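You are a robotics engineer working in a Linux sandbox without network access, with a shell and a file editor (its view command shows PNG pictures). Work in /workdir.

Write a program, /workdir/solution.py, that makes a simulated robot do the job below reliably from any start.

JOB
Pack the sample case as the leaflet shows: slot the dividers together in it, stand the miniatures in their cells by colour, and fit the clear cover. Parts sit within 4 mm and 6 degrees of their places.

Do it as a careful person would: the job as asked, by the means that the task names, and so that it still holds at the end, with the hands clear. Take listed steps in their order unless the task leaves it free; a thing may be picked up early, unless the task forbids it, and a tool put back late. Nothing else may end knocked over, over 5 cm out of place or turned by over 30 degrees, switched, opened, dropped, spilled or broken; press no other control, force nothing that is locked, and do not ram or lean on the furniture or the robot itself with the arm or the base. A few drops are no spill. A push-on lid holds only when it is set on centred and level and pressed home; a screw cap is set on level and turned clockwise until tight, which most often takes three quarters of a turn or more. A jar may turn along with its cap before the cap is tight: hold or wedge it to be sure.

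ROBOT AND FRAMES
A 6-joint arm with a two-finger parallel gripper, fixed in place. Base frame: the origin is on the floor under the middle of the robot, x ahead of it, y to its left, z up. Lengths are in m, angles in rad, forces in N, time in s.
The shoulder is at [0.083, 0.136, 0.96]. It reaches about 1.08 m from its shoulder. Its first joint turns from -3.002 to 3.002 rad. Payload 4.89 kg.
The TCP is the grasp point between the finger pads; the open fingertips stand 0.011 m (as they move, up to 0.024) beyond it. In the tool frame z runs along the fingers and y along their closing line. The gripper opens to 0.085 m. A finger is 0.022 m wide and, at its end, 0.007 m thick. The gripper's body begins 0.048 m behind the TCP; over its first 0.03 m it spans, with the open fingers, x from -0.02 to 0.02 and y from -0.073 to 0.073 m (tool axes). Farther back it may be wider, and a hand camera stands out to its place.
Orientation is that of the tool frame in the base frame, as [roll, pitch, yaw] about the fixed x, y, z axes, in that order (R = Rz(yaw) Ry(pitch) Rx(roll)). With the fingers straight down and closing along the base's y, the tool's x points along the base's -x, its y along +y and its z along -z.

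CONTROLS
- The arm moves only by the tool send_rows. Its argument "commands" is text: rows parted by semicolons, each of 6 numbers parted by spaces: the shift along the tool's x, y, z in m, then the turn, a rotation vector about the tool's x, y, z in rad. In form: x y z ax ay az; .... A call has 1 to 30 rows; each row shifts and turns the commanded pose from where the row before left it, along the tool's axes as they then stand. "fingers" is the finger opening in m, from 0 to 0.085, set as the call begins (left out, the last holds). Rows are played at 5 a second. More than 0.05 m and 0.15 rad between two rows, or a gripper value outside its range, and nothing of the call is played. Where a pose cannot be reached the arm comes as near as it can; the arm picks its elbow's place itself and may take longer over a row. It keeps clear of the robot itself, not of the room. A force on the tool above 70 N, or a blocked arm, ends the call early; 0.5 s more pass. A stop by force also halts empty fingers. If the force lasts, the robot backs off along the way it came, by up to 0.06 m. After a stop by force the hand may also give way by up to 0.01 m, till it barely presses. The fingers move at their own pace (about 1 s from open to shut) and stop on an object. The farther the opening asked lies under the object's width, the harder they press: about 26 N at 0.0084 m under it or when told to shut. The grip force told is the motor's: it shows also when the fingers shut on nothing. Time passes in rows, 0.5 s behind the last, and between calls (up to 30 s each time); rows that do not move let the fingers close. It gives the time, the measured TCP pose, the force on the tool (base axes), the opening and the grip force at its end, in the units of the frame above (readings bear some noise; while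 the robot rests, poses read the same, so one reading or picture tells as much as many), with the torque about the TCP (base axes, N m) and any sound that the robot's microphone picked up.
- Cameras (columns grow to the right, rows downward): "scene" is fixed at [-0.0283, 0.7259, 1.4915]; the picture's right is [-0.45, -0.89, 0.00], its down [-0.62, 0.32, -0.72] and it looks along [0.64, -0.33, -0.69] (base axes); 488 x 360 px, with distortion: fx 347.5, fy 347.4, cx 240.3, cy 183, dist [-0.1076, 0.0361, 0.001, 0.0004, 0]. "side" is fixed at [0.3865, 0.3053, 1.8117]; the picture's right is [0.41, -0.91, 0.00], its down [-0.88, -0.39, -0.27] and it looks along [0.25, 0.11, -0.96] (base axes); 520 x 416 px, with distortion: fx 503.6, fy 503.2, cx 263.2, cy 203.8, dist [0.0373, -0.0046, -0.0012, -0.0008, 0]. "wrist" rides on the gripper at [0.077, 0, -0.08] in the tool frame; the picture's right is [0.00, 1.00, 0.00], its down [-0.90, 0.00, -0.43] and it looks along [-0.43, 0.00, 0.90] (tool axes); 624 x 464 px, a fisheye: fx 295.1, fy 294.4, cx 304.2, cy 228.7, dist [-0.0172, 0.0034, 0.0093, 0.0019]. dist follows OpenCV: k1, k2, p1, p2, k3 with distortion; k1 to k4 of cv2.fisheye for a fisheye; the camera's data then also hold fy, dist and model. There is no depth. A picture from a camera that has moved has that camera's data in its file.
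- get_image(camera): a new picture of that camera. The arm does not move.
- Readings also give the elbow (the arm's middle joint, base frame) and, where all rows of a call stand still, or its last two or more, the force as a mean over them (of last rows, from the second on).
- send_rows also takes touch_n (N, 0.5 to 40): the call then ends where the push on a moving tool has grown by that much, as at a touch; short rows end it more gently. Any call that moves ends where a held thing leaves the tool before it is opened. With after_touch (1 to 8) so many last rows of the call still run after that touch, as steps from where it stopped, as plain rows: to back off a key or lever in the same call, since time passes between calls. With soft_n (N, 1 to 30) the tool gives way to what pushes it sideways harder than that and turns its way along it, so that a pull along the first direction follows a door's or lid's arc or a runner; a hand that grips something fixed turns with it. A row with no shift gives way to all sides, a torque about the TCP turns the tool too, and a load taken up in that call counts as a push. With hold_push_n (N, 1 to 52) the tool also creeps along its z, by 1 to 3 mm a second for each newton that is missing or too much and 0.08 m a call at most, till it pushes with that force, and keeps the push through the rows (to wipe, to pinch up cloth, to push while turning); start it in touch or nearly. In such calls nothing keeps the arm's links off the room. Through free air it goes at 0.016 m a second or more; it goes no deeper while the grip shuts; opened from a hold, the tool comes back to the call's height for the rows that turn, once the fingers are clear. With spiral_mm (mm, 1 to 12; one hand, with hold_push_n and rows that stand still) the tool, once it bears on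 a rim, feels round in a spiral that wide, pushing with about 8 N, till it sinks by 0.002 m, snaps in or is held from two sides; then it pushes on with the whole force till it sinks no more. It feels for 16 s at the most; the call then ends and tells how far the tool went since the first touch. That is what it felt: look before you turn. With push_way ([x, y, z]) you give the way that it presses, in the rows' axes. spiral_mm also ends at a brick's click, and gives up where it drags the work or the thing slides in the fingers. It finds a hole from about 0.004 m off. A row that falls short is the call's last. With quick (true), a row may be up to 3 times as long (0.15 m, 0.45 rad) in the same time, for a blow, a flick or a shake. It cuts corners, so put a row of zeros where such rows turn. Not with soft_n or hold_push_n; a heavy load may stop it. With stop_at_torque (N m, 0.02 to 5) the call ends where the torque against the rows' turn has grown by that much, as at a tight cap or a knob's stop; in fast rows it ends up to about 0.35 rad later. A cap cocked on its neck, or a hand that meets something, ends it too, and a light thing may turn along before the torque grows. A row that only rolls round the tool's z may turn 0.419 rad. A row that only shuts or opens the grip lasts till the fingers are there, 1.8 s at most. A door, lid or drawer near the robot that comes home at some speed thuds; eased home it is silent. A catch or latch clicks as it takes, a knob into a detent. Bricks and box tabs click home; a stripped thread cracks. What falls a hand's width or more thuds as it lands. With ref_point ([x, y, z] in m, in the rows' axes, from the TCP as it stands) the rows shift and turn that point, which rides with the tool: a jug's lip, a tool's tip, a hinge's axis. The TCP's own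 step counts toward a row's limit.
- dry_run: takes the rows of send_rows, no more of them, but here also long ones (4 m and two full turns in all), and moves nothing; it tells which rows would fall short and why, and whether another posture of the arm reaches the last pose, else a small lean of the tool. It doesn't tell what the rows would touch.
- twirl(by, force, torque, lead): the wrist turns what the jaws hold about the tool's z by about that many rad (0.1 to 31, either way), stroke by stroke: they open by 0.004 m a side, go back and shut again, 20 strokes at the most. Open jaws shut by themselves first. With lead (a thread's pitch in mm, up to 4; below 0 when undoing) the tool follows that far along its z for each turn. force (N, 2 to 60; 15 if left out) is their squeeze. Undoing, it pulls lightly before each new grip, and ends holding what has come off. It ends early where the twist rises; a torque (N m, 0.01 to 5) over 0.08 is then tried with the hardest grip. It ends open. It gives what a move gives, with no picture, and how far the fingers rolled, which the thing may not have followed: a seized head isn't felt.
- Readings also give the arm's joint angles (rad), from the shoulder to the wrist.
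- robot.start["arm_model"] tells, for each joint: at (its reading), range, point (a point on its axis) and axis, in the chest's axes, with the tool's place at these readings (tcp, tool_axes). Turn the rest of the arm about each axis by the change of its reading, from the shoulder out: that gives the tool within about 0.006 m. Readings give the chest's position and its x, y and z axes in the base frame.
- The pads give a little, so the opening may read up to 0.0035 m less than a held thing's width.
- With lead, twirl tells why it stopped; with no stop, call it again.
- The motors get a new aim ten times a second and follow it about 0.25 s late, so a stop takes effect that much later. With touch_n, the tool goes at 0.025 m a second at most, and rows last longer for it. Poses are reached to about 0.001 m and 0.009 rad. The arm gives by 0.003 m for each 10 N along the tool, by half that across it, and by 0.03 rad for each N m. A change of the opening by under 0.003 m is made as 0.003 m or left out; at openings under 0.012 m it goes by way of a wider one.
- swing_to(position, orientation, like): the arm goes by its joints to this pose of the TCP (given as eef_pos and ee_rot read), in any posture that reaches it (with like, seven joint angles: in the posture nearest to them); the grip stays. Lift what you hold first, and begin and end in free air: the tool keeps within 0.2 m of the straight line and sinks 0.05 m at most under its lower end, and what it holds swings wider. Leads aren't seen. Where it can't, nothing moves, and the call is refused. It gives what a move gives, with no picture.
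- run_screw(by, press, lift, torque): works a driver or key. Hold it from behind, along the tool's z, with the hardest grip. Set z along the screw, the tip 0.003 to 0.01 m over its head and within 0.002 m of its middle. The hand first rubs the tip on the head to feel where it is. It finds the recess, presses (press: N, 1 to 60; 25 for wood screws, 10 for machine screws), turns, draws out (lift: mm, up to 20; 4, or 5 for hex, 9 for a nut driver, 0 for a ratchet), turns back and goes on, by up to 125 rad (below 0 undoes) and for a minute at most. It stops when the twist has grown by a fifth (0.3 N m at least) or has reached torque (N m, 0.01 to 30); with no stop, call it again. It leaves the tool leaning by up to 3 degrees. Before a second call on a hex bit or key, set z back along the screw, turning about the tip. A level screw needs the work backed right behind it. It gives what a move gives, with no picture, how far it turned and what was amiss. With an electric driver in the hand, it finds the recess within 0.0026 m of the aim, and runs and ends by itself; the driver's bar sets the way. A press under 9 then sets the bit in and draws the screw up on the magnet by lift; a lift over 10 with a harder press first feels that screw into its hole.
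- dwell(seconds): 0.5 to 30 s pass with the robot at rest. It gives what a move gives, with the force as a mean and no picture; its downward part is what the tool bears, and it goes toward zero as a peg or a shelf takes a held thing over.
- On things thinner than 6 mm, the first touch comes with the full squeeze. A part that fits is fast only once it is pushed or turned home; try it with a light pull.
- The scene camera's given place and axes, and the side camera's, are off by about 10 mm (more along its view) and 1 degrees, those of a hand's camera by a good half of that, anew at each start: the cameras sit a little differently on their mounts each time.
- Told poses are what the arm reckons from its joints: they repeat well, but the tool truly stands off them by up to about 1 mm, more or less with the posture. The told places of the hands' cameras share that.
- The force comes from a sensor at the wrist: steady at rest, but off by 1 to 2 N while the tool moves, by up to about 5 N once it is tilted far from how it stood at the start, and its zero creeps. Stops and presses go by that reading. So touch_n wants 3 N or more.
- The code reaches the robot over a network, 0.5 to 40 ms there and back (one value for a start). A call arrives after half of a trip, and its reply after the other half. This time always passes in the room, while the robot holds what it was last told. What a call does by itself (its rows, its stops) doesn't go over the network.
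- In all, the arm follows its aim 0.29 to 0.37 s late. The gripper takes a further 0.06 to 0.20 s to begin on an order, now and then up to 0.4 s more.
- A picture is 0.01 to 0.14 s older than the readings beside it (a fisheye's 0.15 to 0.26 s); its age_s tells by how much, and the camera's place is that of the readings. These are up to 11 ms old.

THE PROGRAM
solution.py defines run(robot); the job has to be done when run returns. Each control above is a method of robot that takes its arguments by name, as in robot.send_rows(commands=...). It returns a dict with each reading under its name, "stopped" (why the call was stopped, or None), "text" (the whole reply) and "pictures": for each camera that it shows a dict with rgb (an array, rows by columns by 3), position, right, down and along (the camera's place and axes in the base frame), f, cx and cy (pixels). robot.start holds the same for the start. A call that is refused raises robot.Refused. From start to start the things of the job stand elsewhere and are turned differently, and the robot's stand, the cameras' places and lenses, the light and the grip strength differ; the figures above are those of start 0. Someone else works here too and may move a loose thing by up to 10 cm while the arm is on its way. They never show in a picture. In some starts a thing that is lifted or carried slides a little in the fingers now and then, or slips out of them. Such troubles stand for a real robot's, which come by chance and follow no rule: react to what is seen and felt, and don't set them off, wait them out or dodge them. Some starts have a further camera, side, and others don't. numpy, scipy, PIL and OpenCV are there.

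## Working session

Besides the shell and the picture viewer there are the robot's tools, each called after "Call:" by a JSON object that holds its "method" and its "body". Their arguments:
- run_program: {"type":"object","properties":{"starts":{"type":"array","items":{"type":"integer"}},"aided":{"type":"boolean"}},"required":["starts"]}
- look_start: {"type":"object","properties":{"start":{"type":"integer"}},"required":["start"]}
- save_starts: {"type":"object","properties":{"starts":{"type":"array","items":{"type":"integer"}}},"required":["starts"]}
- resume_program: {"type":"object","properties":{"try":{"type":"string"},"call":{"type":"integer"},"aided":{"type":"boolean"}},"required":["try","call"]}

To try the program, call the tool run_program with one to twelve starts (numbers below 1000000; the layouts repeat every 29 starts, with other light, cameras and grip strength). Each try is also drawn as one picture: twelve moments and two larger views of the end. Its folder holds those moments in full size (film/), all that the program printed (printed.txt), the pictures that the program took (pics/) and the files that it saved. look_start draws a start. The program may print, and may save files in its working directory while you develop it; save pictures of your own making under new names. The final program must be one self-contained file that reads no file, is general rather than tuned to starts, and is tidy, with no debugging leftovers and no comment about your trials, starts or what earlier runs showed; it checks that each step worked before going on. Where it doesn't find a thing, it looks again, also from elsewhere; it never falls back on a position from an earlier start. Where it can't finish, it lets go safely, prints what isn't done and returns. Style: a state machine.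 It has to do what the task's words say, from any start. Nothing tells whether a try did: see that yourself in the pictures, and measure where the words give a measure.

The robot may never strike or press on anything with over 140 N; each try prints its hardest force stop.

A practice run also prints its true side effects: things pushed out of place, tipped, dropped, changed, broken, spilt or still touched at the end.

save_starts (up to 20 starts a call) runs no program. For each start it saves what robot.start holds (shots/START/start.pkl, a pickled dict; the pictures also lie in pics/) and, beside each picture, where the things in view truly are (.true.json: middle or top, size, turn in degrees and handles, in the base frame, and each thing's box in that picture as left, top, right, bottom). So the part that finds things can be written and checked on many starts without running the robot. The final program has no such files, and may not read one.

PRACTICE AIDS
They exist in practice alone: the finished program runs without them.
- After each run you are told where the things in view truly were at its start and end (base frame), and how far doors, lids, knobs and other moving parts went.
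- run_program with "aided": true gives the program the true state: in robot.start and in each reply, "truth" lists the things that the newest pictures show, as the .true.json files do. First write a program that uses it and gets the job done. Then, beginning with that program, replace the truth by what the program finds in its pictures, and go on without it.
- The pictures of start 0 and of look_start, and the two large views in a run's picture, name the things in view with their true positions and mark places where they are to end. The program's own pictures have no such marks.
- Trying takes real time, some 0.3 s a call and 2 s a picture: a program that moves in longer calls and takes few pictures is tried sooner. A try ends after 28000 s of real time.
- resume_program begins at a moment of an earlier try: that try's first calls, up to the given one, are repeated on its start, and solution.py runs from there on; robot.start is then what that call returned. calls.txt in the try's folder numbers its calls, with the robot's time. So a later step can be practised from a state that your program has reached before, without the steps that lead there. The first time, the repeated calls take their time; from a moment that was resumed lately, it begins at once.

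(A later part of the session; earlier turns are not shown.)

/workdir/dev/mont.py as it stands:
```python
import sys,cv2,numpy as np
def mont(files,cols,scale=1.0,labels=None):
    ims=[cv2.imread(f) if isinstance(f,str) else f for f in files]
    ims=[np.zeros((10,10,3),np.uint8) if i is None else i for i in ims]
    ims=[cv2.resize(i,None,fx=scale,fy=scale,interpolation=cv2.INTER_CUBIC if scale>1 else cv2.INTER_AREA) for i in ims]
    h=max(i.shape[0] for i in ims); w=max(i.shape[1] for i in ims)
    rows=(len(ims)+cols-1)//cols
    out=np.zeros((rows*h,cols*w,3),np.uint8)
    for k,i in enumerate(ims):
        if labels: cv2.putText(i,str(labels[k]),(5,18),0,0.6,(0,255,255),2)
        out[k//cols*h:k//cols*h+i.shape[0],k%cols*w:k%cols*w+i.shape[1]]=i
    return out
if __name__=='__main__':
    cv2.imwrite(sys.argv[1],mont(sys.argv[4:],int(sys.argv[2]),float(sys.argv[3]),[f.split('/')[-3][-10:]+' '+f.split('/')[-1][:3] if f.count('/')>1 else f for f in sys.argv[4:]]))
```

```bash
cd /workdir/dev; cat p2_eye.py
```

```text
# ---------------------------------------------------------------- pictures

def ramp(value, low, high):
    return np.clip((value - low) / (high - low), 0, 1)


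def box(x, y, z):
    """Corners of a box; a number stands for a span about zero. All in mm."""
    spans = [(-s / 2, s / 2) if np.isscalar(s) else s for s in (x, y, z)]
    return np.array(list(itertools.product(*spans)), float) * MM


def lathe(*profile):
    """Points of a round solid from (radius, height) pairs in mm."""
    angles = np.linspace(0, 2 * math.pi, 48, endpoint=False)
    return np.vstack([np.c_[r * np.cos(angles), r * np.sin(angles), np.full(48, z)] for r, z in profile]) * MM


def fingertip(opening):
    """How far the fingertips stand beyond the TCP."""
    return float(np.interp(opening, [0.0, 0.02, 0.04, 0.06, 0.085], [0.024, 0.0237, 0.022, 0.0185, 0.011]))


def camera_on_hand():
    along = unit(np.array([-0.43, 0.0, 0.903]))
    right = np.array([0.0, 1.0, 0.0])
    return Pose(CAMERA_ON_HAND, np.column_stack([right, np.cross(along, right), along]))


class View:
    """A picture of the hand camera, with colours relative to the grey of the table."""

    def __init__(self, picture, hand, opening, mount=None):
        self.hand = hand
        self.pose = hand @ (mount or camera_on_hand())
        self.focal = np.array([picture["f"], picture["fy"]], float)
        self.centre = np.array([picture["cx"], picture["cy"]], float)
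        self.bend = np.array(picture["dist"], float)
        rgb = picture["rgb"].astype(np.float32)
        self.clear = self.unhidden(rgb.shape[:2], opening, 2.0 if mount else 9.0)
        seen = rgb[self.clear > 0]
        pale = seen[np.ptp(seen, axis=1) < 0.25 * seen.max(axis=1)]
        pale = pale if len(pale) > 500 else seen
        level = pale.sum(axis=1)
        self.rgb = rgb / np.median(pale[level > 0.6 * np.percentile(level, 90)], axis=0)
        self.maps = {}

    def unhidden(self, size, opening, margin):
        """1 where the picture shows the room, 0 on the gripper and outside the lens."""
        rows, columns = np.indices(size)
        clear = np.hypot(columns - self.centre[0], rows - self.centre[1]) < 1.04 * self.focal[0]
        clear = clear.astype(np.uint8)
        half, tip = opening / 2 / MM, fingertip(opening) / MM + margin
        pieces = [box((-20, 20 + margin), (y, y + 20), (-75, -26 + margin)) for y in range(-90, 90, 20)]
        for side in (-1, 1):
            pieces.append(box(22 + 2 * margin, (half - margin, half + 8 + margin), (-30, tip)) * [1, side, 1])
            pieces.append(box(27 + 2 * margin, (half - margin, half + 20 + margin), (-60, tip - 36)) * [1, side, 1])
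        for piece in pieces:
            cv2.fillConvexPoly(clear, cv2.convexHull(self.pixels(self.hand(piece)).astype(np.int32)), 0)
        return cv2.erode(clear, np.ones((5, 5), np.uint8), borderValue=0).astype(np.float32)

    def pixels(self, points, pose=None):
        pose = pose or self.pose
        c = (np.asarray(points) - pose.p) @ pose.R
        radius = np.hypot(c[..., 0], c[..., 1]) + 1e-12
        angle = np.minimum(np.arctan2(radius, c[..., 2]), 1.5)
        bent = angle * np.polyval(np.r_[self.bend[::-1], 1.0], angle * angle)
        return c[..., :2] * (bent / radius)[..., None] * self.focal + self.centre

    def map(self, name):
        if name not in self.maps:
            if name in CONTRASTS:
                self.maps[name] = self.rgb @ np.array(CONTRASTS[name], np.float32)
            else:
                r, g, b = cv2.split(cv2.GaussianBlur(self.rgb, (0, 0), 0.8) + 0.03)
                self.maps[name] = LIKENESS[name](r, g, b).astype(np.float32)
        return self.maps[name]

    @staticmethod
    def read(image, pixels):
        grid = pixels.astype(np.float32).reshape(-1, pixels.shape[-2], 2)
        values = cv2.remap(image, grid, None, cv2.INTER_LINEAR)
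        return values.reshape(pixels.shape[:-1] + image.shape[2:])

    def at(self, name, points):
        """A map's values at points of the room, and whether the picture shows them."""
        pixels = self.pixels(points)
        return self.read(self.map(name), pixels), self.read(self.clear, pixels)


# Linear mixes of red, green and blue in which a part stands out brighter than what is around it.
CONTRASTS = {
    "dark": (-1 / 3, -1 / 3, -1 / 3),
    "yellow": (0.4, 0.6, -1.0),
    "wood": (1.2, 0.4, -1.1),
    "pale": (1 / 3, 1 / 3, 1 / 3),
    "reddish": (1.0, -0.7, -0.3),
    "bluish": (-0.5, -0.5, 1.0),
    "greenish": (-0.7, 1.0, -0.3),
}

# How much a colour looks like a material, from 0 to 1.
LIKENESS = {
    "case": lambda r, g, b: (ramp(r / g, 1.04, 1.16) * ramp(g, 0.72, 0.52) * ramp(r / g, 2.6, 2.1)
                             * ramp(g / b, 1.55, 1.3)),
    "gold": lambda r, g, b: ramp(b / g, 0.66, 0.46) * ramp(g / r, 0.55, 0.66) * ramp(g / r, 1.15, 1.05),
    "brass": lambda r, g, b: ramp(b / g, 0.90, 0.65) * ramp(g / r, 0.60, 0.72) * ramp(g / r, 1.12, 1.02),
    "tan": lambda r, g, b: (ramp(b / g, 0.92, 0.82) * ramp(b / g, 0.35, 0.48) * ramp(g / r, 0.55, 0.65)
                            * ramp(g / r, 1.05, 0.99)),
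    "cream": lambda r, g, b: (ramp(b / g, 0.94, 0.88) * ramp(b / g, 0.62, 0.72) * ramp(g / r, 0.86, 0.92)
                              * ramp(g, 0.3, 0.5)),
    "red": lambda r, g, b: ramp(r / g, 1.6, 2.4) * ramp(r, 0.3, 0.5) * ramp(b / g, 0.7, 0.9),
    "blue": lambda r, g, b: ramp(b / np.maximum(r, g), 1.2, 1.7),
    "green": lambda r, g, b: ramp(g / r, 1.25, 1.8) * ramp(g / b, 1.05, 1.3),
    "white": lambda r, g, b: (ramp(np.minimum(np.minimum(r, g), b) / np.maximum(np.maximum(r, g), b), 0.68, 0.8)
                              * ramp(g, 0.45, 0.7)),
}


# ---------------------------------------------------------------- fitting outlines

def silhouette(view, points):
    """The corners of a convex solid that lie on its outline, in order around it."""
    towards = unit(points.mean(axis=0) - view.pose.p)
    across = unit(np.cross(towards, view.pose.R[:, 0]))
    local = (points - view.pose.p) @ np.column_stack([across, np.cross(towards, across), towards])
    flat = local[:, :2] / np.maximum(local[:, 2:], 1e-3)
    return points[cv2.convexHull(flat.astype(np.float32), returnPoints=False)[:, 0]]


def covered(view, rim, points, margin):
    """Whether points are seen inside an outline, or outside it by less than an angle."""
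    rays = unit(rim - view.pose.p)
    walls = np.cross(rays, np.roll(rays, -1, axis=0))
    walls = unit(walls[np.linalg.norm(walls, axis=1) > 1e-9])
    walls *= np.sign(walls @ rays.mean(axis=0))[:, None]
    return (unit(points - view.pose.p) @ walls.T).min(axis=1) > -margin


def outline(view, pose, pieces, hiders=(), spacing=4.0):
    """Spots on the visible outline of a part: own coordinates, pixels and outward normals."""
    rims = [silhouette(view, pose(piece)) for piece in pieces]
    points, normals = [], []
    for rim in rims:
        loop = np.vstack([rim, rim[:1]])
        sides = np.diff(loop, axis=0)
        lengths = np.linalg.norm(np.diff(view.pixels(loop), axis=0), axis=1) + 1e-6
        starts = np.r_[0, np.cumsum(lengths)]
        count = max(8, int(starts[-1] / spacing))
        where = (np.arange(count) + 0.5) * starts[-1] / count
        index = np.searchsorted(starts, where) - 1
        spots = loop[index] + sides[index] * ((where - starts[index]) / lengths[index])[:, None]
        outward = unit(np.cross(sides[index], spots - view.pose.p))
        outward *= np.sign(((spots - rim.mean(axis=0)) * outward).sum(axis=1))[:, None]
        keep = np.ones(count, bool)
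        for other in rims:
            if other is not rim:
                keep &= ~covered(view, other, spots, 0.0)
        for other in hiders:
            keep &= ~covered(view, silhouette(view, other), spots, 0.012)
        along = unit(view.pixels(spots + 1e-4 * unit(sides[index])) - view.pixels(spots))
        normal = along[:, ::-1] * [1, -1]
        normal *= np.sign(((view.pixels(spots + 1e-4 * outward) - view.pixels(spots)) * normal).sum(axis=1))[:, None]
        points.append(spots[keep])
        normals.append(normal[keep])
    points, normals = np.vstack(points), np.vstack(normals)
    pixels = view.pixels(points)
    shown = view.read(view.clear, pixels) > 0.99 if len(points) else np.zeros(0, bool)
    return pose.inverse()(points[shown]), pixels[shown], normals[shown]


def find_edges(view, contrast, pixels, normals, reach, least):
    """How far out along each normal the contrast drops most, and whether it drops enough."""
    steps = np.arange(-reach - 3, reach + 3.01, 0.5)
    lines = pixels[:, None] + steps[:, None] * normals[:, None]
    aside = normals[:, None, ::-1] * [1, -1]
    profile = np.mean([view.read(view.map(contrast), lines + k * aside) for k in (-1.2, 0, 1.2)], axis=0)
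    drop = -2 * gaussian_filter1d(profile, 1.6, axis=1, order=1)[:, 5:-5]
    steps = steps[5:-5]
    peaks = (drop[:, 1:-1] >= drop[:, :-2]) & (drop[:, 1:-1] > drop[:, 2:])
    merit = np.where(peaks, drop[:, 1:-1] * (1 - 0.5 * (steps[1:-1] / reach) ** 2), 0)
    best = merit.argmax(axis=1) + 1
    before, peak, after = (drop[np.arange(len(best)), best + k] for k in (-1, 0, 1))
    offset = steps[best] + 0.25 * (before - after) / np.minimum(before - 2 * peak + after, -1e-6)
    return offset, (merit.max(axis=1) > 0) & (peak > least)


@dataclass
class Look:
    """Convex pieces of a part whose joint outline shows in one contrast."""
    pieces: list
    contrast: str
    least: float = 0.04


@dataclass
class Fit:
    pose: Pose
    support: float
    spots: int
    spread: np.ndarray
    mount: Pose = None


ON_TABLE = (1, 1, 0, 0, 0, 1)
SLIDING = (1, 1, 0, 0, 0, 0)


def fit(views, pose, looks, freedom, reaches=(10, 6, 3, 2), hiders=(), mount=None):
    """Lays a part's outline onto the edges in the views.

    `freedom` is how far (m, rad) each of the part's six coordinates may be expected to be off.
    Where a `mount` is given, the camera's seat on the hand is fitted as well.
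    """
    give = np.r_[freedom, [0.01] * 3 + [0.02] * 3 if mount else []]
    active = np.flatnonzero(give)
    first_pose, first_mount, state = pose, mount, np.zeros(len(give))

    def placed(values):
        return first_pose.nudged(values[:6]), mount and first_mount.nudged(values[6:])

    def misses(values, marks):
        part, seat = placed(values)
        return np.concatenate([((view.pixels(part(own), seat and view.hand @ seat) - target) * normal).sum(axis=1)
                               for view, own, target, normal in marks])

    result = Fit(pose, 0.0, 0, np.full(6, np.inf), mount)
    for reach in reaches:
        marks, total = [], 0
        for view, look in itertools.product(views, looks):
            if mount:
                view.pose = view.hand @ result.mount
            own, pixels, normals = outline(view, result.pose, look.pieces, hiders)
            total += len(own)
            if len(own):
                offset, found = find_edges(view, look.contrast, pixels, normals, reach, look.least)
                marks.append((view, own[found], (pixels + offset[:, None] * normals)[found], normals[found]))
        if sum(len(mark[1]) for mark in marks) < 8:
            return Fit(result.pose, 0.0, total, np.full(6, np.inf), result.mount)
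        miss = misses(state, marks)
        slopes = np.column_stack([(misses(state + 1e-5 * np.eye(len(give))[k], marks) - miss) / 1e-5 for k in active])
        prior = np.diag(1 / give[active] ** 2)
        change = np.zeros(len(active))
        for scale in np.geomspace(reach / 2, max(reach / 8, 0.35), 6):
            weight = 1 / (1 + ((miss + slopes @ change) / scale) ** 2) ** 2
            normal_matrix = slopes.T @ (slopes * weight[:, None]) + prior
            change = -np.linalg.solve(normal_matrix, slopes.T @ (weight * miss) + prior @ state[active])
        state[active] += change
        spread = np.zeros(len(give))
        spread[active] = np.sqrt(np.diag(np.linalg.inv(normal_matrix)))
        part, seat = placed(state)
        result = Fit(part, np.sum(np.abs(miss + slopes @ change) < 1.0) / total, total, spread[:6], seat)
    return result


# ---------------------------------------------------------------- searching the table

def lay(views, name, points):
    """The mean of a map over the views that show each of the points, steeper looks counting more."""
    total = weights = 0
    for view in views:
        values, shown = view.at(name, points)
        weight = shown * unit(view.pose.p - points)[..., 2] ** 6
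        total, weights = total + values * weight, weights + weight
    return (total / (weights + 1e-3)).astype(np.float32)


def shown(views, points):
    """1 at the points that one of the views shows."""
    return np.max([view.read(view.clear, view.pixels(points)) for view in views], axis=0)


class Plan:
    """A square grid on the table, onto which pictures are laid at any height."""

    def __init__(self, centre, radius, pitch, margin=0.14):
        self.pitch, self.z = pitch, centre[2]
        count = round((radius + margin) / pitch)
        ticks = np.arange(-count, count + 1) * pitch
        self.x, self.y = np.meshgrid(centre[0] + ticks, centre[1] + ticks)
        self.inside = np.hypot(self.x - centre[0], self.y - centre[1]) <= radius

    def lay(self, views, name, height):
        return lay(views, name, np.dstack([self.x, self.y, np.full_like(self.x, self.z + height)]))

    def stencil(self, yaw, zones):
        """A kernel that sums the weighted means over rectangular frames (weight, outer size, inner size)."""
        half = math.ceil(max(math.hypot(*outer) for _, outer, _ in zones) * MM / 2 / self.pitch)
        x, y = np.meshgrid(*[np.arange(-half, half + 1) * self.pitch] * 2)
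        along = np.abs(x * math.cos(yaw) + y * math.sin(yaw))
        across = np.abs(y * math.cos(yaw) - x * math.sin(yaw))

        def within(size):
            return (ramp(size[0] * MM / 2 - along, -self.pitch / 2, self.pitch / 2)
                    * ramp(size[1] * MM / 2 - across, -self.pitch / 2, self.pitch / 2))

        kernel = 0
        for weight, outer, inner in zones:
            area = within(outer) - (within(inner) if inner else 0)
            kernel = kernel + weight * area / area.sum()
        return kernel.astype(np.float32)

    def peaks(self, score, apart, least, most):
        """Grid indices of the highest scores that lie some way apart."""
        score, found = np.where(self.inside, score, -1), []
        while len(found) < most and score.max() > least:
            index = np.unravel_index(score.argmax(), score.shape)
            found.append(index)
            score[np.hypot(self.x - self.x[index], self.y - self.y[index]) < apart] = -1
        return found

    def search(self, image, zones, least, most=3, step=5 * DEG):
        """The best level poses for a rectangular pattern."""
        yaws = np.arange(0, math.pi, step)
        scores = np.array([cv2.filter2D(image, -1, self.stencil(yaw, zones), borderType=cv2.BORDER_CONSTANT)
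                           for yaw in yaws])
        return [Pose.level([self.x[i], self.y[i], self.z], yaws[scores[:, i[0], i[1]].argmax()])
                for i in self.peaks(scores.max(axis=0), 0.06, least, most)]
```

```bash
cd /workdir/dev; cat p3_find.py
```

```text
# ---------------------------------------------------------------- the parts

CELL = 44 * MM
RACK_FLOOR, FLOOR, LEDGE, LIP = 6 * MM, 8 * MM, 43.7 * MM, 54 * MM
DIVIDER_HEIGHT, CAP_TOP, COVER_TOP, KNOB_TOP = 44 * MM, 98 * MM, 72 * MM, 96 * MM
COLOURS = ("red", "blue", "green", "white")
DIVIDERS = {"long": 179 * MM, "short": 127 * MM}

CASE_BODY = [box(194.7, 150.8, (0, 43.7)), box(182, 138, (30, 54))]
CAP = lathe((9, 80), (9, 98))
BOTTLE = lathe((15, 0), (18, 66), (17.6, 72), (14.5, 77), (9, 80))
KNOB = box(41.5, 14, (71, 96))


def cover_bars():
    def at(middle):
        return middle - 1.55, middle + 1.55

    bars = [box(at(x), at(y), (2, 71)) for x in (-96.1, 96.1) for y in (-74, 74)]
    for z, side in itertools.product((2, 71), (-1, 1)):
        bars += [box(195.3, at(74 * side), at(z)), box(at(96.1 * side), 151.1, at(z))]
    return bars


# How each kind of part shows in a picture. A part's origin is the middle of its underside.
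LOOKS = {
    "case": [Look(CASE_BODY, "dark", 0.05)],
    "long": [Look([box(span, 3, (43.99, 44)) for span in ((-89.5, -48), (-40, -4), (4, 40), (48, 89.5))],
                  "wood", 0.02)],
    "short": [Look([box(127, 3, (43.99, 44))], "wood", 0.02)],
    "cover": [Look(cover_bars() + [KNOB], "yellow", 0.02)],
    **{colour: [Look([CAP], "yellow", 0.03)] for colour in COLOURS},
}

# The convex pieces that each kind of part fills.
SOLIDS = {
    "case": [box(195, 151, (0, 8))] + [box(195, (64 * side, 75.5 * side), (0, 54)) for side in (-1, 1)]
    + [box((86.5 * side, 97.5 * side), 151, (0, 54)) for side in (-1, 1)],
    "cover": [box(195, 151, (0, 72)), KNOB],
    **{kind: [box(length / MM, 3, (0, 44))] for kind, length in DIVIDERS.items()},
    **{colour: [BOTTLE, CAP] for colour in COLOURS},
}


@dataclass(eq=False)
class Part:
    kind: str
    pose: Pose

    def solids(self):
        return [self.pose(piece) for piece in SOLIDS[self.kind]]

    def apart(self, point):
        return math.hypot(*(self.pose.p - point)[:2])


def steepest(views, point, count):
    """The views that show a point from the most nearly overhead."""
    def merit(view):
        around = point + 0.04 * np.array([heading(k * math.pi / 3) for k in range(6)])
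        return view.read(view.clear, view.pixels(around)).mean() * unit(view.pose.p - point)[2]

    return sorted(views, key=merit, reverse=True)[:count]


def guess_cases(views, centre, radius):
    """Likely poses of the case: dark brown frames with none of that brown around them."""
    plan = Plan(centre, radius, 4 * MM)
    zones = [(1, (192, 148), (170, 126)), (-1, (250, 206), (224, 180))]
    return plan.search(plan.lay(views, "case", LEDGE), zones, 0.25)


def find_case(views, centre, radius, hiders=()):
    for guess in guess_cases(views, centre, radius):
        found = fit(steepest(views, guess.p, 2), guess, LOOKS["case"], ON_TABLE, (14, 8, 4, 3, 2), hiders)
        if found.support > 0.55:
            return Part("case", found.pose)
    return None


def find_cover(views, centre, radius):
    """The cover, told by the gold frame around its top."""
    plan = Plan(centre, radius, 2.5 * MM)
    zones = [(1, (196, 152), (188, 144)), (-0.5, (180, 136), (160, 116)), (-0.5, (224, 180), (204, 160))]
    for guess in plan.search(plan.lay(views, "brass", COVER_TOP - MM), zones, 0.12, step=3 * DEG):
        found = fit(steepest(views, guess.p, 2), guess, LOOKS["cover"], ON_TABLE, (6, 4, 3, 2))
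        if found.support > 0.35:
            return Part("cover", found.pose)
    return None


def guess_racks(views, centre, radius, case):
    """Likely poses of the rack: squares of tan or cream wood."""
    plan = Plan(centre, radius, 5 * MM)
    wood = np.maximum(plan.lay(views, "tan", 0.02), plan.lay(views, "cream", 0.02))
    wood[np.hypot(plan.x - case.p[0], plan.y - case.p[1]) < 0.1] = 0
    return plan.search(wood, [(1, (160, 160), None), (-1.5, (240, 240), (205, 205))], 0.25)


def strips(views, foot, along, across):
    """How much each spot of a grid (mm) above `foot` looks like a divider's top edge; 0 where it is hidden."""
    x, y = np.meshgrid(along * MM, across * MM)
    grids = [foot(np.dstack([x, y + aside, 0 * x + DIVIDER_HEIGHT])) for aside in (0, 3.5 * MM, -3.5 * MM)]
    middle, left, right = (lay(views, "wood", grid) for grid in grids)
    seen = np.min([shown(views, grid) for grid in grids], axis=0) > 0.99
    return (ramp(middle - np.maximum(left, right), 0.01, 0.07) - 0.4) * seen


def find_slots(views, rack):
    """The five slots of the rack, told by the comb that the dividers in them make."""
    across, best, slots = np.arange(-100, 101), 0.2, []
    for yaw in rack.yaw + np.add.outer([0, 90], np.arange(-12, 13)).ravel() * DEG:
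        foot = Pose.level(rack.p + RACK_FLOOR * UP, yaw)
        lines = maximum_filter1d(strips(views, foot, np.arange(-48, 49, 4), across).mean(axis=1), 3)
        comb = np.mean([lines[k:k + 81] for k in range(0, 121, 30)], axis=0)
        if comb.max() > best:
            best, first = comb.max(), across[comb.argmax()]
            slots = [foot @ Pose([0, (first + 30 * k) * MM, 0]) for k in range(5)]
    return slots


def find_divider(views, slot):
    """The divider that stands in or near a slot; a long one is cream and has notches in its top edge."""
    along, across, spans = np.arange(-150, 151), np.arange(-5, 5.1, 0.5), np.abs(np.arange(-100, 101))
    middle = slot(np.stack(np.meshgrid(along[110:190] * MM, across * MM, DIVIDER_HEIGHT), axis=-1)[:, :, 0])
    cream = lay(views, "cream", middle).sum(axis=1) / (shown(views, middle).sum(axis=1) + 5)
    kind = "long" if cream.max() > 0.4 else "short"
    pattern = spans < 64 if kind == "short" else (spans < 90) & (spans > 3) & (np.abs(spans - 44) > 3)
    best, guess = 20, None
    for twist in np.arange(-2, 2.1, 0.5) * DEG:
        foot = slot @ Pose.level((0, 0, 0), twist)
        match = cv2.matchTemplate(strips(views, foot, along, across), np.float32(pattern[None]), cv2.TM_CCORR)
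        row, column = np.unravel_index(match.argmax(), match.shape)
        if match.max() > best:
            best, guess = match.max(), foot @ Pose([along[column + 100] * MM, across[row] * MM, 0])
    if guess is None:
        return None
    found = fit(views, guess, LOOKS[kind], (0.01, 0.01, 0, 0, 0, 0.05), (5, 3, 2))
    return Part(kind, found.pose) if found.support > 0.4 else None


def colour_at(views, foot):
    """The colour of a miniature that stands at a place, read off its shoulder."""
    ring = foot + lathe((15, 76), (17, 72))[None]
    shares = {colour: lay(views, colour, ring).mean() for colour in COLOURS}
    best = max(COLOURS[:3], key=shares.get)
    return best if shares[best] > 0.2 else "white" if shares["white"] > 0.35 else None


def find_miniatures(views, centre, radius):
    """The miniatures that stand at the level of `centre`, told by their gold caps."""
    plan = Plan(centre, radius, 2 * MM, 0.03)
    gold = plan.lay(views, "gold", CAP_TOP - 4 * MM)
    score = cv2.filter2D(gold, -1, plan.stencil(0, [(1, (14, 14), None), (-1.5, (44, 44), (32, 32))]))
    parts = []
    for index in plan.peaks(score, 0.03, 0.3, 24):
        guess = Pose([plan.x[index], plan.y[index], centre[2]])
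        near = steepest(views, guess.p + CAP_TOP * UP, 2)
        found = fit(near, guess, LOOKS["red"], SLIDING, (6, 4, 3, 2))
        colour = colour_at(near, found.pose.p)
        if colour and found.support > 0.35:
            parts.append(Part(colour, found.pose))
    return parts
```

```bash
cd /workdir/dev; cat p4_plan.py
```

```text
# ---------------------------------------------------------------- choosing grasps

def hand_points(opening):
    """Points that fill the two finger pads, and points that fill the rest of the hand."""
    def filled(*spans):
        corners = box(*spans)
        ticks = [np.linspace(low, high, 2 + int((high - low) / (7 * MM)))
                 for low, high in zip(corners.min(axis=0), corners.max(axis=0))]
        return np.stack(np.meshgrid(*ticks), axis=-1).reshape(-1, 3)

    def paired(points):
        return np.vstack([points, points * [1, -1, 1]])

    half, tip = opening / 2 / MM, fingertip(opening) / MM
    links = [filled(27, (half, half + 16), (tip - 46, tip - 38)), filled(27, (half, half + 31), (-48, tip - 45)),
             filled(27, (half, 47), (-48, -36))]
    body = [filled(40, 146, (-80, -48)), filled(80, 80, (-190, -75)), filled((-68, -30), 50, (-120, -75)),
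            filled((55, 102), 40, (-115, -70)), filled(120, 120, (-200, -190))]
    return paired(filled(22, (half, half + 8), (tip - 38, tip))), np.vstack([paired(np.vstack(links))] + body)


class Roofs:
    """How high the known things stand over each place of the table."""
    PITCH, SIZE = 2 * MM, 1.3

    def __init__(self, parts, table):
        self.heights = np.full((round(2 * self.SIZE / self.PITCH),) * 2, table, np.float32)
        for solid in sorted((solid for part in parts for solid in part.solids()), key=lambda s: s[:, 2].max()):
            cv2.fillConvexPoly(self.heights, cv2.convexHull(self.cells(solid)), float(solid[:, 2].max()))
        self.heights = cv2.dilate(self.heights, np.ones((3, 3), np.uint8))

    def cells(self, points):
        return np.clip(np.round((points[:, :2] + self.SIZE) / self.PITCH), 0, len(self.heights) - 1).astype(np.int32)

    def headroom(self, points):
        cells = self.cells(points)
        return float((points[:, 2] - self.heights[cells[:, 1], cells[:, 0]]).min())


@dataclass
class Grasp:
    hand: Pose
    hold: Pose


# How thick each kind of part is where it is held, and how far the fingers open around it.
THICKNESS = {"long": 3 * MM, "short": 3 * MM, "cover": 14 * MM, **{colour: 18 * MM for colour in COLOURS}}
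OPENING = {"long": 16 * MM, "short": 16 * MM, "cover": 34 * MM, **{colour: 31 * MM for colour in COLOURS}}


def pinch(point, facing, lean, depth):
    """The hand with its axis through a point and its closed fingertips `depth` beyond it."""
    axes = hand_axes(facing, lean)
    return Pose(point + (depth - fingertip(0.01)) * axes[:, 2], axes)


def grasps(part):
    """Ways to take a part, each with what speaks against it."""
    outward = bearing(part.pose.p - SHOULDER)
    if part.kind in DIVIDERS:
        offsets = (0, 22, -22, 60, -60) if part.kind == "long" else (0, 44, -44)
        for flip, lean, offset, depth, sway in itertools.product(
                (0, math.pi), (0, 10, -10, -20, -28, -35, -42), offsets, (24, 13), (0, 3, -3, 5.5, -5.5)):
            swayed = part.pose @ Pose(R=turn([sway * DEG, 0, 0]))
            grip = pinch(np.array([offset, 0, 44 - depth / 2]) * MM, flip, lean * DEG, depth / 2 * MM)
            cost = (abs(lean) / 10 + abs(offset) / 20 + (depth < 20) * 1.5 + abs(sway) / 2
                    + 0.1 * abs(wrap(part.pose.yaw + flip - outward)))
            yield cost, Grasp(swayed @ grip, grip.inverse())
    elif part.kind == "cover":
        for flip, lean in itertools.product((0, math.pi), (0, -15, -30)):
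            grip = pinch(88 * MM * UP, flip, lean * DEG, (13 + lean / 6) * MM)
            yield abs(lean) + abs(wrap(part.pose.yaw + flip - outward)), Grasp(part.pose @ grip, grip.inverse())
    else:
        for swing, lean in itertools.product(range(-165, 180, 15), (0, 10, 20, -20, -28, -35, -42, -48, -54)):
            slope = abs(lean) * DEG
            height = 91 + 4 * math.sin(slope)
            depth = (height - 81.5 - 11 * math.sin(slope)) / math.cos(slope)
            grip = pinch(height * MM * UP, 0.0, lean * DEG, depth * MM)
            yield (abs(lean) / 5 + abs(swing) / 90,
                   Grasp(Pose.level(part.pose.p, outward + swing * DEG) @ grip, grip.inverse()))


def turned_alike(kind, pose):
    """All the poses in which a part of this kind looks the same."""
    return [pose @ Pose.level((0, 0, 0), yaw * DEG) for yaw in range(0, 360, 15 if kind in COLOURS else 180)]


def shortfall(hand, points, roofs, lift):
    """By how much a hand pose lacks reach or room; 0 if it is fine."""
    lack = 0.0
    for pose in (hand, hand.raised(lift)):
        stretch, _, roll = posture(pose)
        lack += 3 * max(0.0, stretch - STRETCH, 0.25 - stretch) + 0.2 * max(0.0, abs(roll) - ROLL_LIMIT)
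    return lack if lack > 0.02 else lack + max(0.0, MM - roofs.headroom(hand(points)))


def best_seat(kind, place, hold, roofs):
    """Of the poses that fill a place, the handiest for a part held this way, and its shortfall."""
    points = np.vstack(hand_points(OPENING[kind]))

    def handiness(seat):
        stretch, _, roll = posture(seat @ hold.inverse())
        return stretch + 0.03 * abs(roll)

    best = None
    for seat in sorted(turned_alike(kind, place), key=handiness):
        lack = shortfall(seat @ hold.inverse(), points, roofs, 0.06)
        if best is None or lack < best[1]:
            best = seat, lack
        if lack == 0:
            break
    return best


def best_grasp(part, place, roofs):
    """The plainest grasp that has reach and room both where the part is and where it goes, and its shortfall."""
    points, best = np.vstack(hand_points(OPENING[part.kind])), None
    for _, grasp in sorted(grasps(part), key=lambda option: option[0]):
        lack = shortfall(grasp.hand, points, roofs, 0.04)
        if best is None or lack < best[1]:
            lack += best_seat(part.kind, place, grasp.hold, roofs)[1]
            if best is None or lack < best[1]:
                best = grasp, lack
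        if best[1] == 0:
            break
    return best
```

```bash
cd /workdir/dev; cat p5_job.py; cat devtail.py; cat data.py
```

```text
# ---------------------------------------------------------------- the job

# The leaflet's steps in their order: what goes in, and where in the case.
STEPS = ([("long", Pose([0, row * CELL, FLOOR])) for row in (-0.5, 0.5)]
         + [("short", Pose.level([column * CELL, 0, FLOOR], math.pi / 2)) for column in (0, -1, 1)]
         + [(colour, Pose([(column - 1.5) * CELL, row * CELL, FLOOR]))
            for column, colour in enumerate(COLOURS) for row in (-1, 0, 1)]
         + [("cover", Pose([0, 0, LEDGE]))])
NAMES = {"long": "long divider", "short": "short divider", "cover": "cover",
         **{colour: colour + " miniature" for colour in COLOURS}}

TABLE_HEIGHT = 0.74
WORK_RADIUS = 0.6
CARRY_HEIGHT = 0.12


class GiveUp(Exception):
    pass


class Packer:
    """The state machine: each state is a method that returns the next state."""

    def __init__(self, robot):
        self.robot, self.arm = robot, Arm(robot)
        scene = robot.start["pictures"]["scene"]
        eye, along = np.array(scene["position"]), np.array(scene["along"])
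        self.middle = eye + along * (TABLE_HEIGHT - eye[2]) / along[2]
        self.mount = self.case = self.slots = None
        self.overview, self.loose, self.done = [], [], set()
        self.step = self.part = self.grasp = self.hold = self.seat = None
        self.tries = collections.Counter()

    def work(self):
        state = self.survey
        try:
            while state:
                state = state()
        except (GiveUp, self.robot.Refused) as trouble:
            print("Cannot finish:", trouble)
        self.withdraw()
        missing = [NAMES[kind] for step, (kind, _) in enumerate(STEPS) if step not in self.done]
        print("Not in place: " + ", ".join(missing) if missing else "The case is packed and covered.")

    # ------------------------------------------------------------ helpers

    @property
    def table(self):
        return self.middle[2]

    @property
    def place(self):
        return self.case.pose @ STEPS[self.step][1]

    def packed(self):
        return [Part(STEPS[step][0], self.case.pose @ STEPS[step][1]) for step in self.done]

    def others(self):
        return [part for part in [self.case] + self.packed() + self.loose if part is not self.part]

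    def attempt(self, what, most):
        """Counts the goes at something within the present step; returns how many came before."""
        self.tries[self.step, what] += 1
        if self.tries[self.step, what] > most:
            raise GiveUp("too many tries to " + what)
        return self.tries[self.step, what] - 1

    def holding(self):
        return -3.5 * MM < self.arm.width - THICKNESS[self.part.kind] < 3 * MM and self.arm.width > 1.5 * MM

    def hanging(self, hand):
        """How far the lowest point of the hand, or of what it holds, lies under the TCP."""
        solids = Part(self.part.kind, hand @ self.hold).solids() if self.hold else []
        return max([0.03] + [hand.p[2] - solid[:, 2].min() for solid in solids])

    def travel(self, goal, **options):
        """Up, across and down, well above the things and keeping to the near side of the table."""
        ends = [pose.at_height(max(pose.p[2], self.table + CARRY_HEIGHT + self.hanging(pose)))
                for pose in (self.arm.aim, goal)]
        outward = [(pose.p - SHOULDER) * [1, 1, 0] for pose in ends]
        radii = [np.linalg.norm(way) for way in outward]
        far = int(radii[1] > radii[0])
        corner = ends[far].shifted(-unit(outward[far]) * max(0.0, abs(radii[1] - radii[0]) - 0.1))
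        return self.arm.move(ends[0], corner, ends[1], goal, rest=2, **options)

    def look(self):
        picture = self.robot.get_image(camera="wrist")["pictures"]["wrist"]
        return View(picture, self.arm.pose, self.arm.width, self.mount)

    def look_from(self, eye, facing, lean):
        axes = hand_axes(facing, lean)
        self.travel(Pose(eye - axes @ CAMERA_ON_HAND, axes), fingers=0.085)
        return self.look()

    def look_down_on(self, point, facing, height=0.25):
        return self.look_from(point * [1, 1, 0] - 0.03 * heading(facing) + (self.table + height) * UP, facing, -8 * DEG)

    def renew(self, kinds, parts):
        self.loose = [part for part in self.loose if part.kind not in kinds] + [part for part in parts if part]

    def notice_miniatures(self, views, centre, radius):
        """Brings the list of loose miniatures up to date for what the views show around a place."""
        def apart(part):
            return (all(part.apart(other.pose.p) > 0.03 for other in self.packed() if other.kind in COLOURS)
                    and all(part.apart(other.pose.p) > 0.09 for other in self.loose if other.kind == "cover"))

        def unseen(part):
            return (all(part.apart(other.pose.p) > 0.03 for other in seen)
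                    and (part.apart(centre) > radius - 0.01 or shown(views, part.pose(CAP)).min() < 1))

        seen = list(filter(apart, find_miniatures(views, centre, radius)))
        self.renew(COLOURS, seen + [part for part in self.loose if part.kind in COLOURS and unseen(part)])

    def notice_case(self, views, carried=()):
        """Brings the case's pose up to date; False if the views don't show it."""
        hiders = [solid for part in self.packed() + self.loose if part.kind in COLOURS for solid in part.solids()[:1]]
        hiders += carried
        found = fit(views, self.case.pose, LOOKS["case"], (0.01, 0.01, 0, 0, 0, 0.05), (8, 4, 2, 2), hiders)
        if found.support < 0.7 or found.spread[:2].max() > MM:
            found = find_case(views, self.case.pose.p, 0.15, carried)
        if found:
            self.case = Part("case", min(turned_alike("case", found.pose),
                                         key=lambda pose: abs(wrap(pose.yaw - self.case.pose.yaw))))
        return bool(found)

    def ease_down(self, hand, newtons=5.0):
        """Lowers the hand until it bears on something; returns how far above the given pose that is."""
        if not self.arm.feel(hand.raised(3 * MM), newtons):
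            self.arm.feel(hand.raised(-4 * MM), newtons, step=1.5 * MM)
        return self.arm.pose.p[2] - hand.p[2]

    def let_go(self):
        self.arm.fingers(OPENING[self.part.kind])
        self.hold = None
        self.arm.move(self.arm.aim.raised(0.05), step=0.025, rest=2)

    def withdraw(self):
        outward = bearing(self.middle - SHOULDER)
        self.travel(Pose(SHOULDER + 0.45 * heading(outward) + 0.12 * UP, hand_axes(outward)))

    # ------------------------------------------------------------ finding the things

    def survey(self):
        """Sweeps the camera across the table, each time along another arc."""
        turn_number = self.attempt("find everything", 5)
        outward, radius = bearing(self.middle - SHOULDER), math.hypot(*(self.middle - SHOULDER)[:2])
        radius += (-0.06, 0.02, -0.14)[turn_number % 3]
        swings = (-0.4, 0.0, 0.4) if turn_number == 0 else (-0.55, -0.18, 0.18, 0.5)
        self.overview = [self.look_from(SHOULDER * [1, 1, 0] + radius * heading(outward + swing)
                                        + (self.table + 0.43) * UP, outward + swing, -6 * DEG) for swing in swings]
        return self.take_stock if self.mount else self.calibrate

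    def calibrate(self):
        """Looks at the case from five sides, which tells both its pose and the camera's seat on the hand."""
        for guess in guess_cases(self.overview, self.middle, WORK_RADIUS)[:2]:
            outward = bearing(guess.p - SHOULDER)
            ahead = outward + wrap(guess.yaw - outward, math.pi / 2)
            views = [self.look_from(guess.p - back * heading(ahead + swing * DEG) + height * UP,
                                    ahead + swing * DEG, lean * DEG)
                     for swing, lean, back, height in ((90, 0, 0.04, 0.235), (0, 0, 0.04, 0.235), (0, 30, 0.16, 0.2),
                                                       (0, -20, -0.04, 0.255), (-90, 0, 0.04, 0.235))]
            found = fit(views, guess, LOOKS["case"], (1, 1, 0.002, 0, 0, 1), (24, 14, 8, 4, 2, 2),
                        mount=camera_on_hand())
            if found.support > 0.7:
                self.mount, self.middle[2] = found.mount, found.pose.p[2]
                self.case = Part("case", min(turned_alike("case", found.pose),
                                             key=lambda pose: pose.R[:, 0] @ heading(outward + math.pi / 2)))
                for view in self.overview:
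                    view.pose = view.hand @ self.mount
                return self.take_stock
        return self.survey

    def take_stock(self):
        """Finds the case and all the parts that are still to go in."""
        if not self.notice_case(self.overview):
            return self.survey
        self.renew(["cover"], [find_cover(self.overview, self.middle, WORK_RADIUS)])
        self.renew(COLOURS, [])
        self.notice_miniatures(self.overview, self.middle, WORK_RADIUS)
        if any(kind in DIVIDERS for step, (kind, _) in enumerate(STEPS) if step not in self.done):
            return self.read_rack
        return self.choose

    def read_rack(self):
        """Finds the rack's slots once, and the dividers that stand in them."""
        for rack in [self.slots[2]] if self.slots else guess_racks(self.overview, self.middle, WORK_RADIUS,
                                                                  self.case.pose):
            view = self.look_down_on(rack.p, bearing(rack.p - SHOULDER), 0.25 + 0.02 * self.attempt("read the rack", 8))
            self.slots = self.slots or find_slots([view], rack)
            if self.slots:
                self.renew(DIVIDERS, [find_divider([view], slot) for slot in self.slots])
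                break
        return self.choose

    # ------------------------------------------------------------ fetching a part

    def choose(self):
        """Takes up the leaflet's next step, with the nearest part that suits it."""
        self.step = min(set(range(len(STEPS))) - self.done, default=None)
        if self.step is None:
            return None
        suitable = [part for part in self.loose if part.kind == STEPS[self.step][0]]
        if not suitable:
            return self.survey
        self.part = min(suitable, key=lambda part: part.apart(self.place.p))
        return self.approach

    def approach(self):
        """Hovers over the part and looks whether it is still where it was seen."""
        self.attempt("reach the " + NAMES[self.part.kind], 8)
        kind, expected = self.part.kind, self.part.pose
        self.grasp, _ = best_grasp(self.part, self.place, Roofs(self.others(), self.table))
        self.travel(self.grasp.hand.raised(0.05), fingers=OPENING[kind])
        views = [self.look()]
        if kind in COLOURS:
            self.notice_miniatures(views, expected.p, 0.14)
        else:
            self.loose.remove(self.part)
            found = find_cover(views, expected.p, 0.12) if kind == "cover" else find_divider(views, expected)
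            self.renew([], [found])
        there = [part for part in self.loose if part.kind == kind and part.apart(expected.p) < 0.01]
        if not there:
            return self.choose
        self.part = there[0]
        if kind not in COLOURS:
            self.part.pose = min(turned_alike(kind, self.part.pose), key=lambda pose: abs(wrap(pose.yaw - expected.yaw)))
        else:
            self.part.pose = Pose(self.part.pose.p, expected.R)
        self.grasp.hand = self.part.pose @ expected.inverse() @ self.grasp.hand
        return self.take

    def take(self):
        """Comes down around the part, shuts the fingers and lifts it clear."""
        hand = self.grasp.hand
        self.arm.move(hand.raised(0.035))
        if self.arm.feel(hand):
            self.arm.move(hand.raised(0.05))
            return self.approach
        self.arm.fingers(0.0)
        if not self.holding():
            self.let_go()
            return self.approach
        self.loose.remove(self.part)
        slip = (self.arm.pose.inverse() @ hand @ self.grasp.hold).p - self.grasp.hold.p
        self.hold = self.grasp.hold.shifted(slip * [1, 0, 1])
        self.arm.move(self.arm.aim.raised(0.02), step=0.01)
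        return self.carry

    def carry(self):
        """Brings the part over its place and looks at the case and at how the part sits in the fingers."""
        self.attempt("bring the " + NAMES[self.part.kind] + " to the case", 6)
        kind, expected = self.part.kind, self.place
        self.seat, _ = best_seat(kind, expected, self.hold, Roofs(self.others(), self.table))
        over = self.seat.at_height(self.table + (LIP + 0.015 if kind in DIVIDERS else CARRY_HEIGHT))
        arrived = self.holding() and self.travel(over @ self.hold.inverse())
        if not self.holding():
            return self.recover
        if not arrived:
            return self.carry
        views = [self.look()]
        carried = Part(kind, self.arm.pose @ self.hold)
        if not self.notice_case(views, [carried.pose(piece) for piece in LOOKS[kind][0].pieces]
                                if kind == "cover" else carried.solids()):
            return self.survey
        if np.linalg.norm(self.place.p - expected.p) > 0.01:
            return self.carry
        self.seat = self.place @ expected.inverse() @ self.seat
        if kind in DIVIDERS:
            found = fit(views, carried.pose, LOOKS[kind], (0.005, 0.001, 0, 0, 0, 0.02), (8, 4, 2, 2))
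            self.hold = self.arm.pose.inverse() @ found.pose
            return self.slot_in
        if kind == "cover":
            found = fit(views, carried.pose, LOOKS[kind], (0.005, 0.002, 0.003, 0.02, 0.05, 0.02), (8, 4, 2, 2))
            self.hold = self.arm.pose.inverse() @ found.pose
            return self.fit_cover
        return self.stand_in

    def recover(self):
        raise GiveUp("dropped")

    # ------------------------------------------------------------ putting it in

    def slot_in(self):
        """Dips one end of the divider into the case, nudges it against the wall, levels it and lets it down."""
        half, inverse = DIVIDERS[self.part.kind] / 2, self.hold.inverse()
        end = 1 if (self.attempt("slot the divider in", 6) + self.step) % 2 else -1

        def tipped(out, lead, trail):
            corner = Pose([end * (half + out * MM), 0, LIP - FLOOR + lead * MM],
                          turn([0, end * (trail - lead) * MM / (2 * half), 0]))
            return self.seat @ corner @ Pose([-end * half, 0, 0]) @ inverse

        self.arm.move(tipped(-2, 4, 12))
        blocked = self.arm.feel(tipped(-2, -4, 4), step=2 * MM)
        if not blocked:
            self.arm.move(tipped(1.5, -4, 4), step=1.2 * MM)
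            blocked = self.arm.feel(tipped(2, -4, -4), step=1.5 * MM)
        if blocked:
            self.arm.move(self.arm.aim.raised(0.012), step=0.006)
            return self.carry
        for along, aside in ((1.5, 0), (0.5, 0), (2.5, 0), (1.5, 1), (1.5, -1)):
            seat = self.seat @ Pose([end * along * MM, aside * MM, 0])
            self.arm.move((seat @ inverse).at_height(self.arm.aim.p[2]))
            if self.ease_down(seat @ inverse, 6.0) < 2.5 * MM or not self.holding():
                break
        self.case.pose = self.case.pose.shifted(seat.p - self.seat.p)
        self.let_go()
        return self.press_divider

    def press_divider(self):
        """Presses on the divider's top edge with shut fingers, which also tells whether it is right down."""
        top = self.place([CELL / 2 if self.part.kind == "long" else 0, 0, DIVIDER_HEIGHT])
        outward = bearing(top - SHOULDER)
        hand = pinch(top, outward + wrap(self.place.yaw - outward, math.pi), 0.0, 0.0)
        self.arm.move(hand.raised(0.045), fingers=0.0, rest=3)
        high = self.ease_down(hand, 8.0)
        self.arm.move(hand.raised(0.05))
        if abs(high) > 2.5 * MM:
            raise GiveUp("divider high %.4f" % high)
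        self.done.add(self.step)
        return self.choose

    def stand_in(self):
        """Lets the miniature down into its cell."""
        hand = self.seat @ self.hold.inverse()
        self.arm.move(hand.at_height(self.arm.aim.p[2]))
        high = self.ease_down(hand)
        if not self.holding():
            return self.recover
        if high > 0.015:
            self.arm.move(hand.raised(CARRY_HEIGHT))
            return self.carry
        self.let_go()
        return self.check_miniature

    def check_miniature(self):
        views = [self.look()]
        self.notice_case(views, Part(self.part.kind, self.place).solids()[:1])
        there = find_miniatures(views, self.place.p, 0.025)
        if there and there[0].kind == self.part.kind and there[0].apart(self.place.p) < 2.5 * MM:
            self.done.add(self.step)
        else:
            self.renew([], there)
        return self.choose

    def fit_cover(self):
        """Lets the cover down over the case's lip and presses it home."""
        hand = self.seat @ self.hold.inverse()
        self.arm.move(hand.at_height(self.arm.aim.p[2]))
        high = self.ease_down(hand)
        self.arm.play([self.arm.aim] * 8, hold_push_n=20.0)
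        self.arm.move(hand.raised(0.001), step=0.003)
        self.let_go()
        return self.check_cover

    def check_cover(self):
        views = [self.look()]
        found = fit(views, self.place, LOOKS["cover"], (0.005, 0.005, 0.005, 0.03, 0.03, 0.03), (8, 4, 2, 2))
        self.done.add(self.step)
        return self.choose


def run(robot):
    Packer(robot).work()


# ======== development only
import pickle, time, traceback
np.set_printoptions(suppress=True,linewidth=200,precision=2)
_notes=open('notes.txt','a')
def note(*a): print(*a,file=_notes,flush=True)
class Recorder:
    def __init__(s, robot):
        s._r = robot; s.start = robot.start; s.Refused = robot.Refused; s.log = [('start', {}, robot.start)]; s.n = 0; s.state=''; s.pics=0
    def __getattr__(s, name):
        f = getattr(s._r, name)
        def call(**kw):
            if name=='get_image': s.pics+=1; s.tag('%d'%s.pics); note('  PIC',s.pics)
            r = f(**kw); s.n += 1; s.log.append((name, kw, r))
            if 'eef_pos' in r:
                snd=[l for l in r['text'].split('\n') if any(w in l.lower() for w in ('sound','heard','click','thud'))]
                note('  #%d'%s.n,'t%.0f'%r['clock'],kw.get('commands','').count(';')+1,{k:v for k,v in kw.items() if k!='commands'} or '',np.round(np.array(r['eef_pos'])*1e3,1),'F',np.array(r.get('mean force',r['ft_force'])),'w%.1f'%(r['gripper_width']*1e3),(r['stopped'] or '')[:70],*snd)
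            return r
        return call
    def tag(s, name, **kw): s.log.append(('tag', dict(kw, name=name), None))
    def dump(s): pickle.dump(s.log, open('log.pkl', 'wb'))
_fit=fit
def fit(views,pose,looks,*a,**k):
    r=_fit(views,pose,looks,*a,**k); name=[n for n,l in LOOKS.items() if l is looks]; d=pose.to(r.pose)*1e3
    if name!=['red']: note('    fit',name and name[0],'%.2f'%r.support,r.spots,np.round(d,1),'sp',np.round(r.spread[:2]*1e3,2))
    return r
def _wrap(name):
    f=getattr(Packer,name)
    def g(s,*a,**k):
        r=f(s,*a,**k); note('    %s ->'%name,'%.1f mm'%(r*1e3) if isinstance(r,float) else r); return r
    setattr(Packer,name,g)
for _n in ('ease_down',): _wrap(_n)
_fm=find_miniatures
def find_miniatures(views,centre,radius):
    r=_fm(views,centre,radius); note('    minis',[(p.kind[0],tuple(np.round((p.pose.p-centre)[:2]*1e3,1).tolist())) for p in sorted(r,key=lambda p:p.apart(centre))[:3]],len(r)); return r
_seq=[]
def _state(name):
    f=getattr(Packer,name)
    def g(s):
        note('STATE',name,s.step,s.part and s.part.kind); _seq.append((name,s.step))
        P=lambda p:p and (p.p,p.R)
        s.robot.log.append(('state',dict(name=name,step=s.step,hold=P(s.hold),mount=P(s.mount),case=s.case and P(s.case.pose),seat=P(s.seat),table=s.table,kind=s.part and s.part.kind,done=set(s.done),loose=[(p.kind,P(p.pose)) for p in s.loose]),None))
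        return f(s)
    setattr(Packer,name,g)
_src=[n for n,f in vars(Packer).items() if callable(f) and f.__code__.co_argcount==1 and n not in ('work','packed','others','holding','look','let_go','withdraw') and f.__name__!='g']
for _n in _src: _state(_n)
def run(robot):
    robot=Recorder(robot); t=time.time()
    try: Packer(robot).work()
    except Exception: note(traceback.format_exc()); print(traceback.format_exc()[-600:])
    finally: robot.dump()
    c=collections.Counter(_seq); print('calls',robot.n,'pics',robot.pics,'real %.0f'%(time.time()-t),'repeats',{'%s%s'%k:v for k,v in c.items() if v>1})
import pickle,glob,numpy as np,cv2
from mont import mont
def rundir(r): return r if '/' in r else sorted(glob.glob('/workdir/runs/'+r))[-1]
def load(r):
    log=pickle.load(open(rundir(r)+'/log.pkl','rb')); out={}; name=None; last=log[0][2]
    for k,kw,rep in log:
        if k=='tag': name=kw['name']
        elif k=='get_image': out[name]=dict(list(rep['pictures'].values())[0],width=last['gripper_width'],reading=last)
        elif 'eef_pos' in rep: last=rep
    return out,log[0][2].get('truth')
SET=[2,6,10,15,18,19,24,7]
def bgr(p): return np.ascontiguousarray(p['rgb'][...,::-1])
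def mkview(G,p,mount=None):
    r=p['reading']; return G['View'](p,G['Pose'](r['eef_pos'],G['Rotation'].from_euler('xyz',r['ee_rot']).as_matrix()),p['width'],mount)
np.set_printoptions(suppress=True,linewidth=200,precision=2)
def mount_of(G,s):
    m=pickle.load(open('/workdir/dev/mounts.pkl','rb'))[s]; return G['Pose'](m[0],m[1]),m[2]
def ortho(v,o,a,b,w,h,res,name=None,gain=150,grid=0.01):
    W,H=int(w/res),int(h/res); x,y=np.meshgrid((np.arange(W)-W/2+.5)*res,(np.arange(H)-H/2+.5)*res)
    px=v.pixels(np.array(o)+x[...,None]*a+y[...,None]*b)
    im=v.read(v.rgb,px) if name is None else np.dstack([v.read(v.map(name),px)]*3)
    im=np.clip(im*gain,0,255).astype(np.uint8)[...,::-1].copy()
    for k in range(-30,31):
        u=int(round(W/2+k*grid/res-.5)); t=int(round(H/2+k*grid/res-.5))
        for yy in (0,H//2,H-8): cv2.line(im,(u,yy),(u,yy+(6 if k else 14)),(0,255,255),1)
        for xx in (0,W//2,W-8): cv2.line(im,(xx,t),(xx+(6 if k else 14),t),(0,255,255),1)
    return im
```

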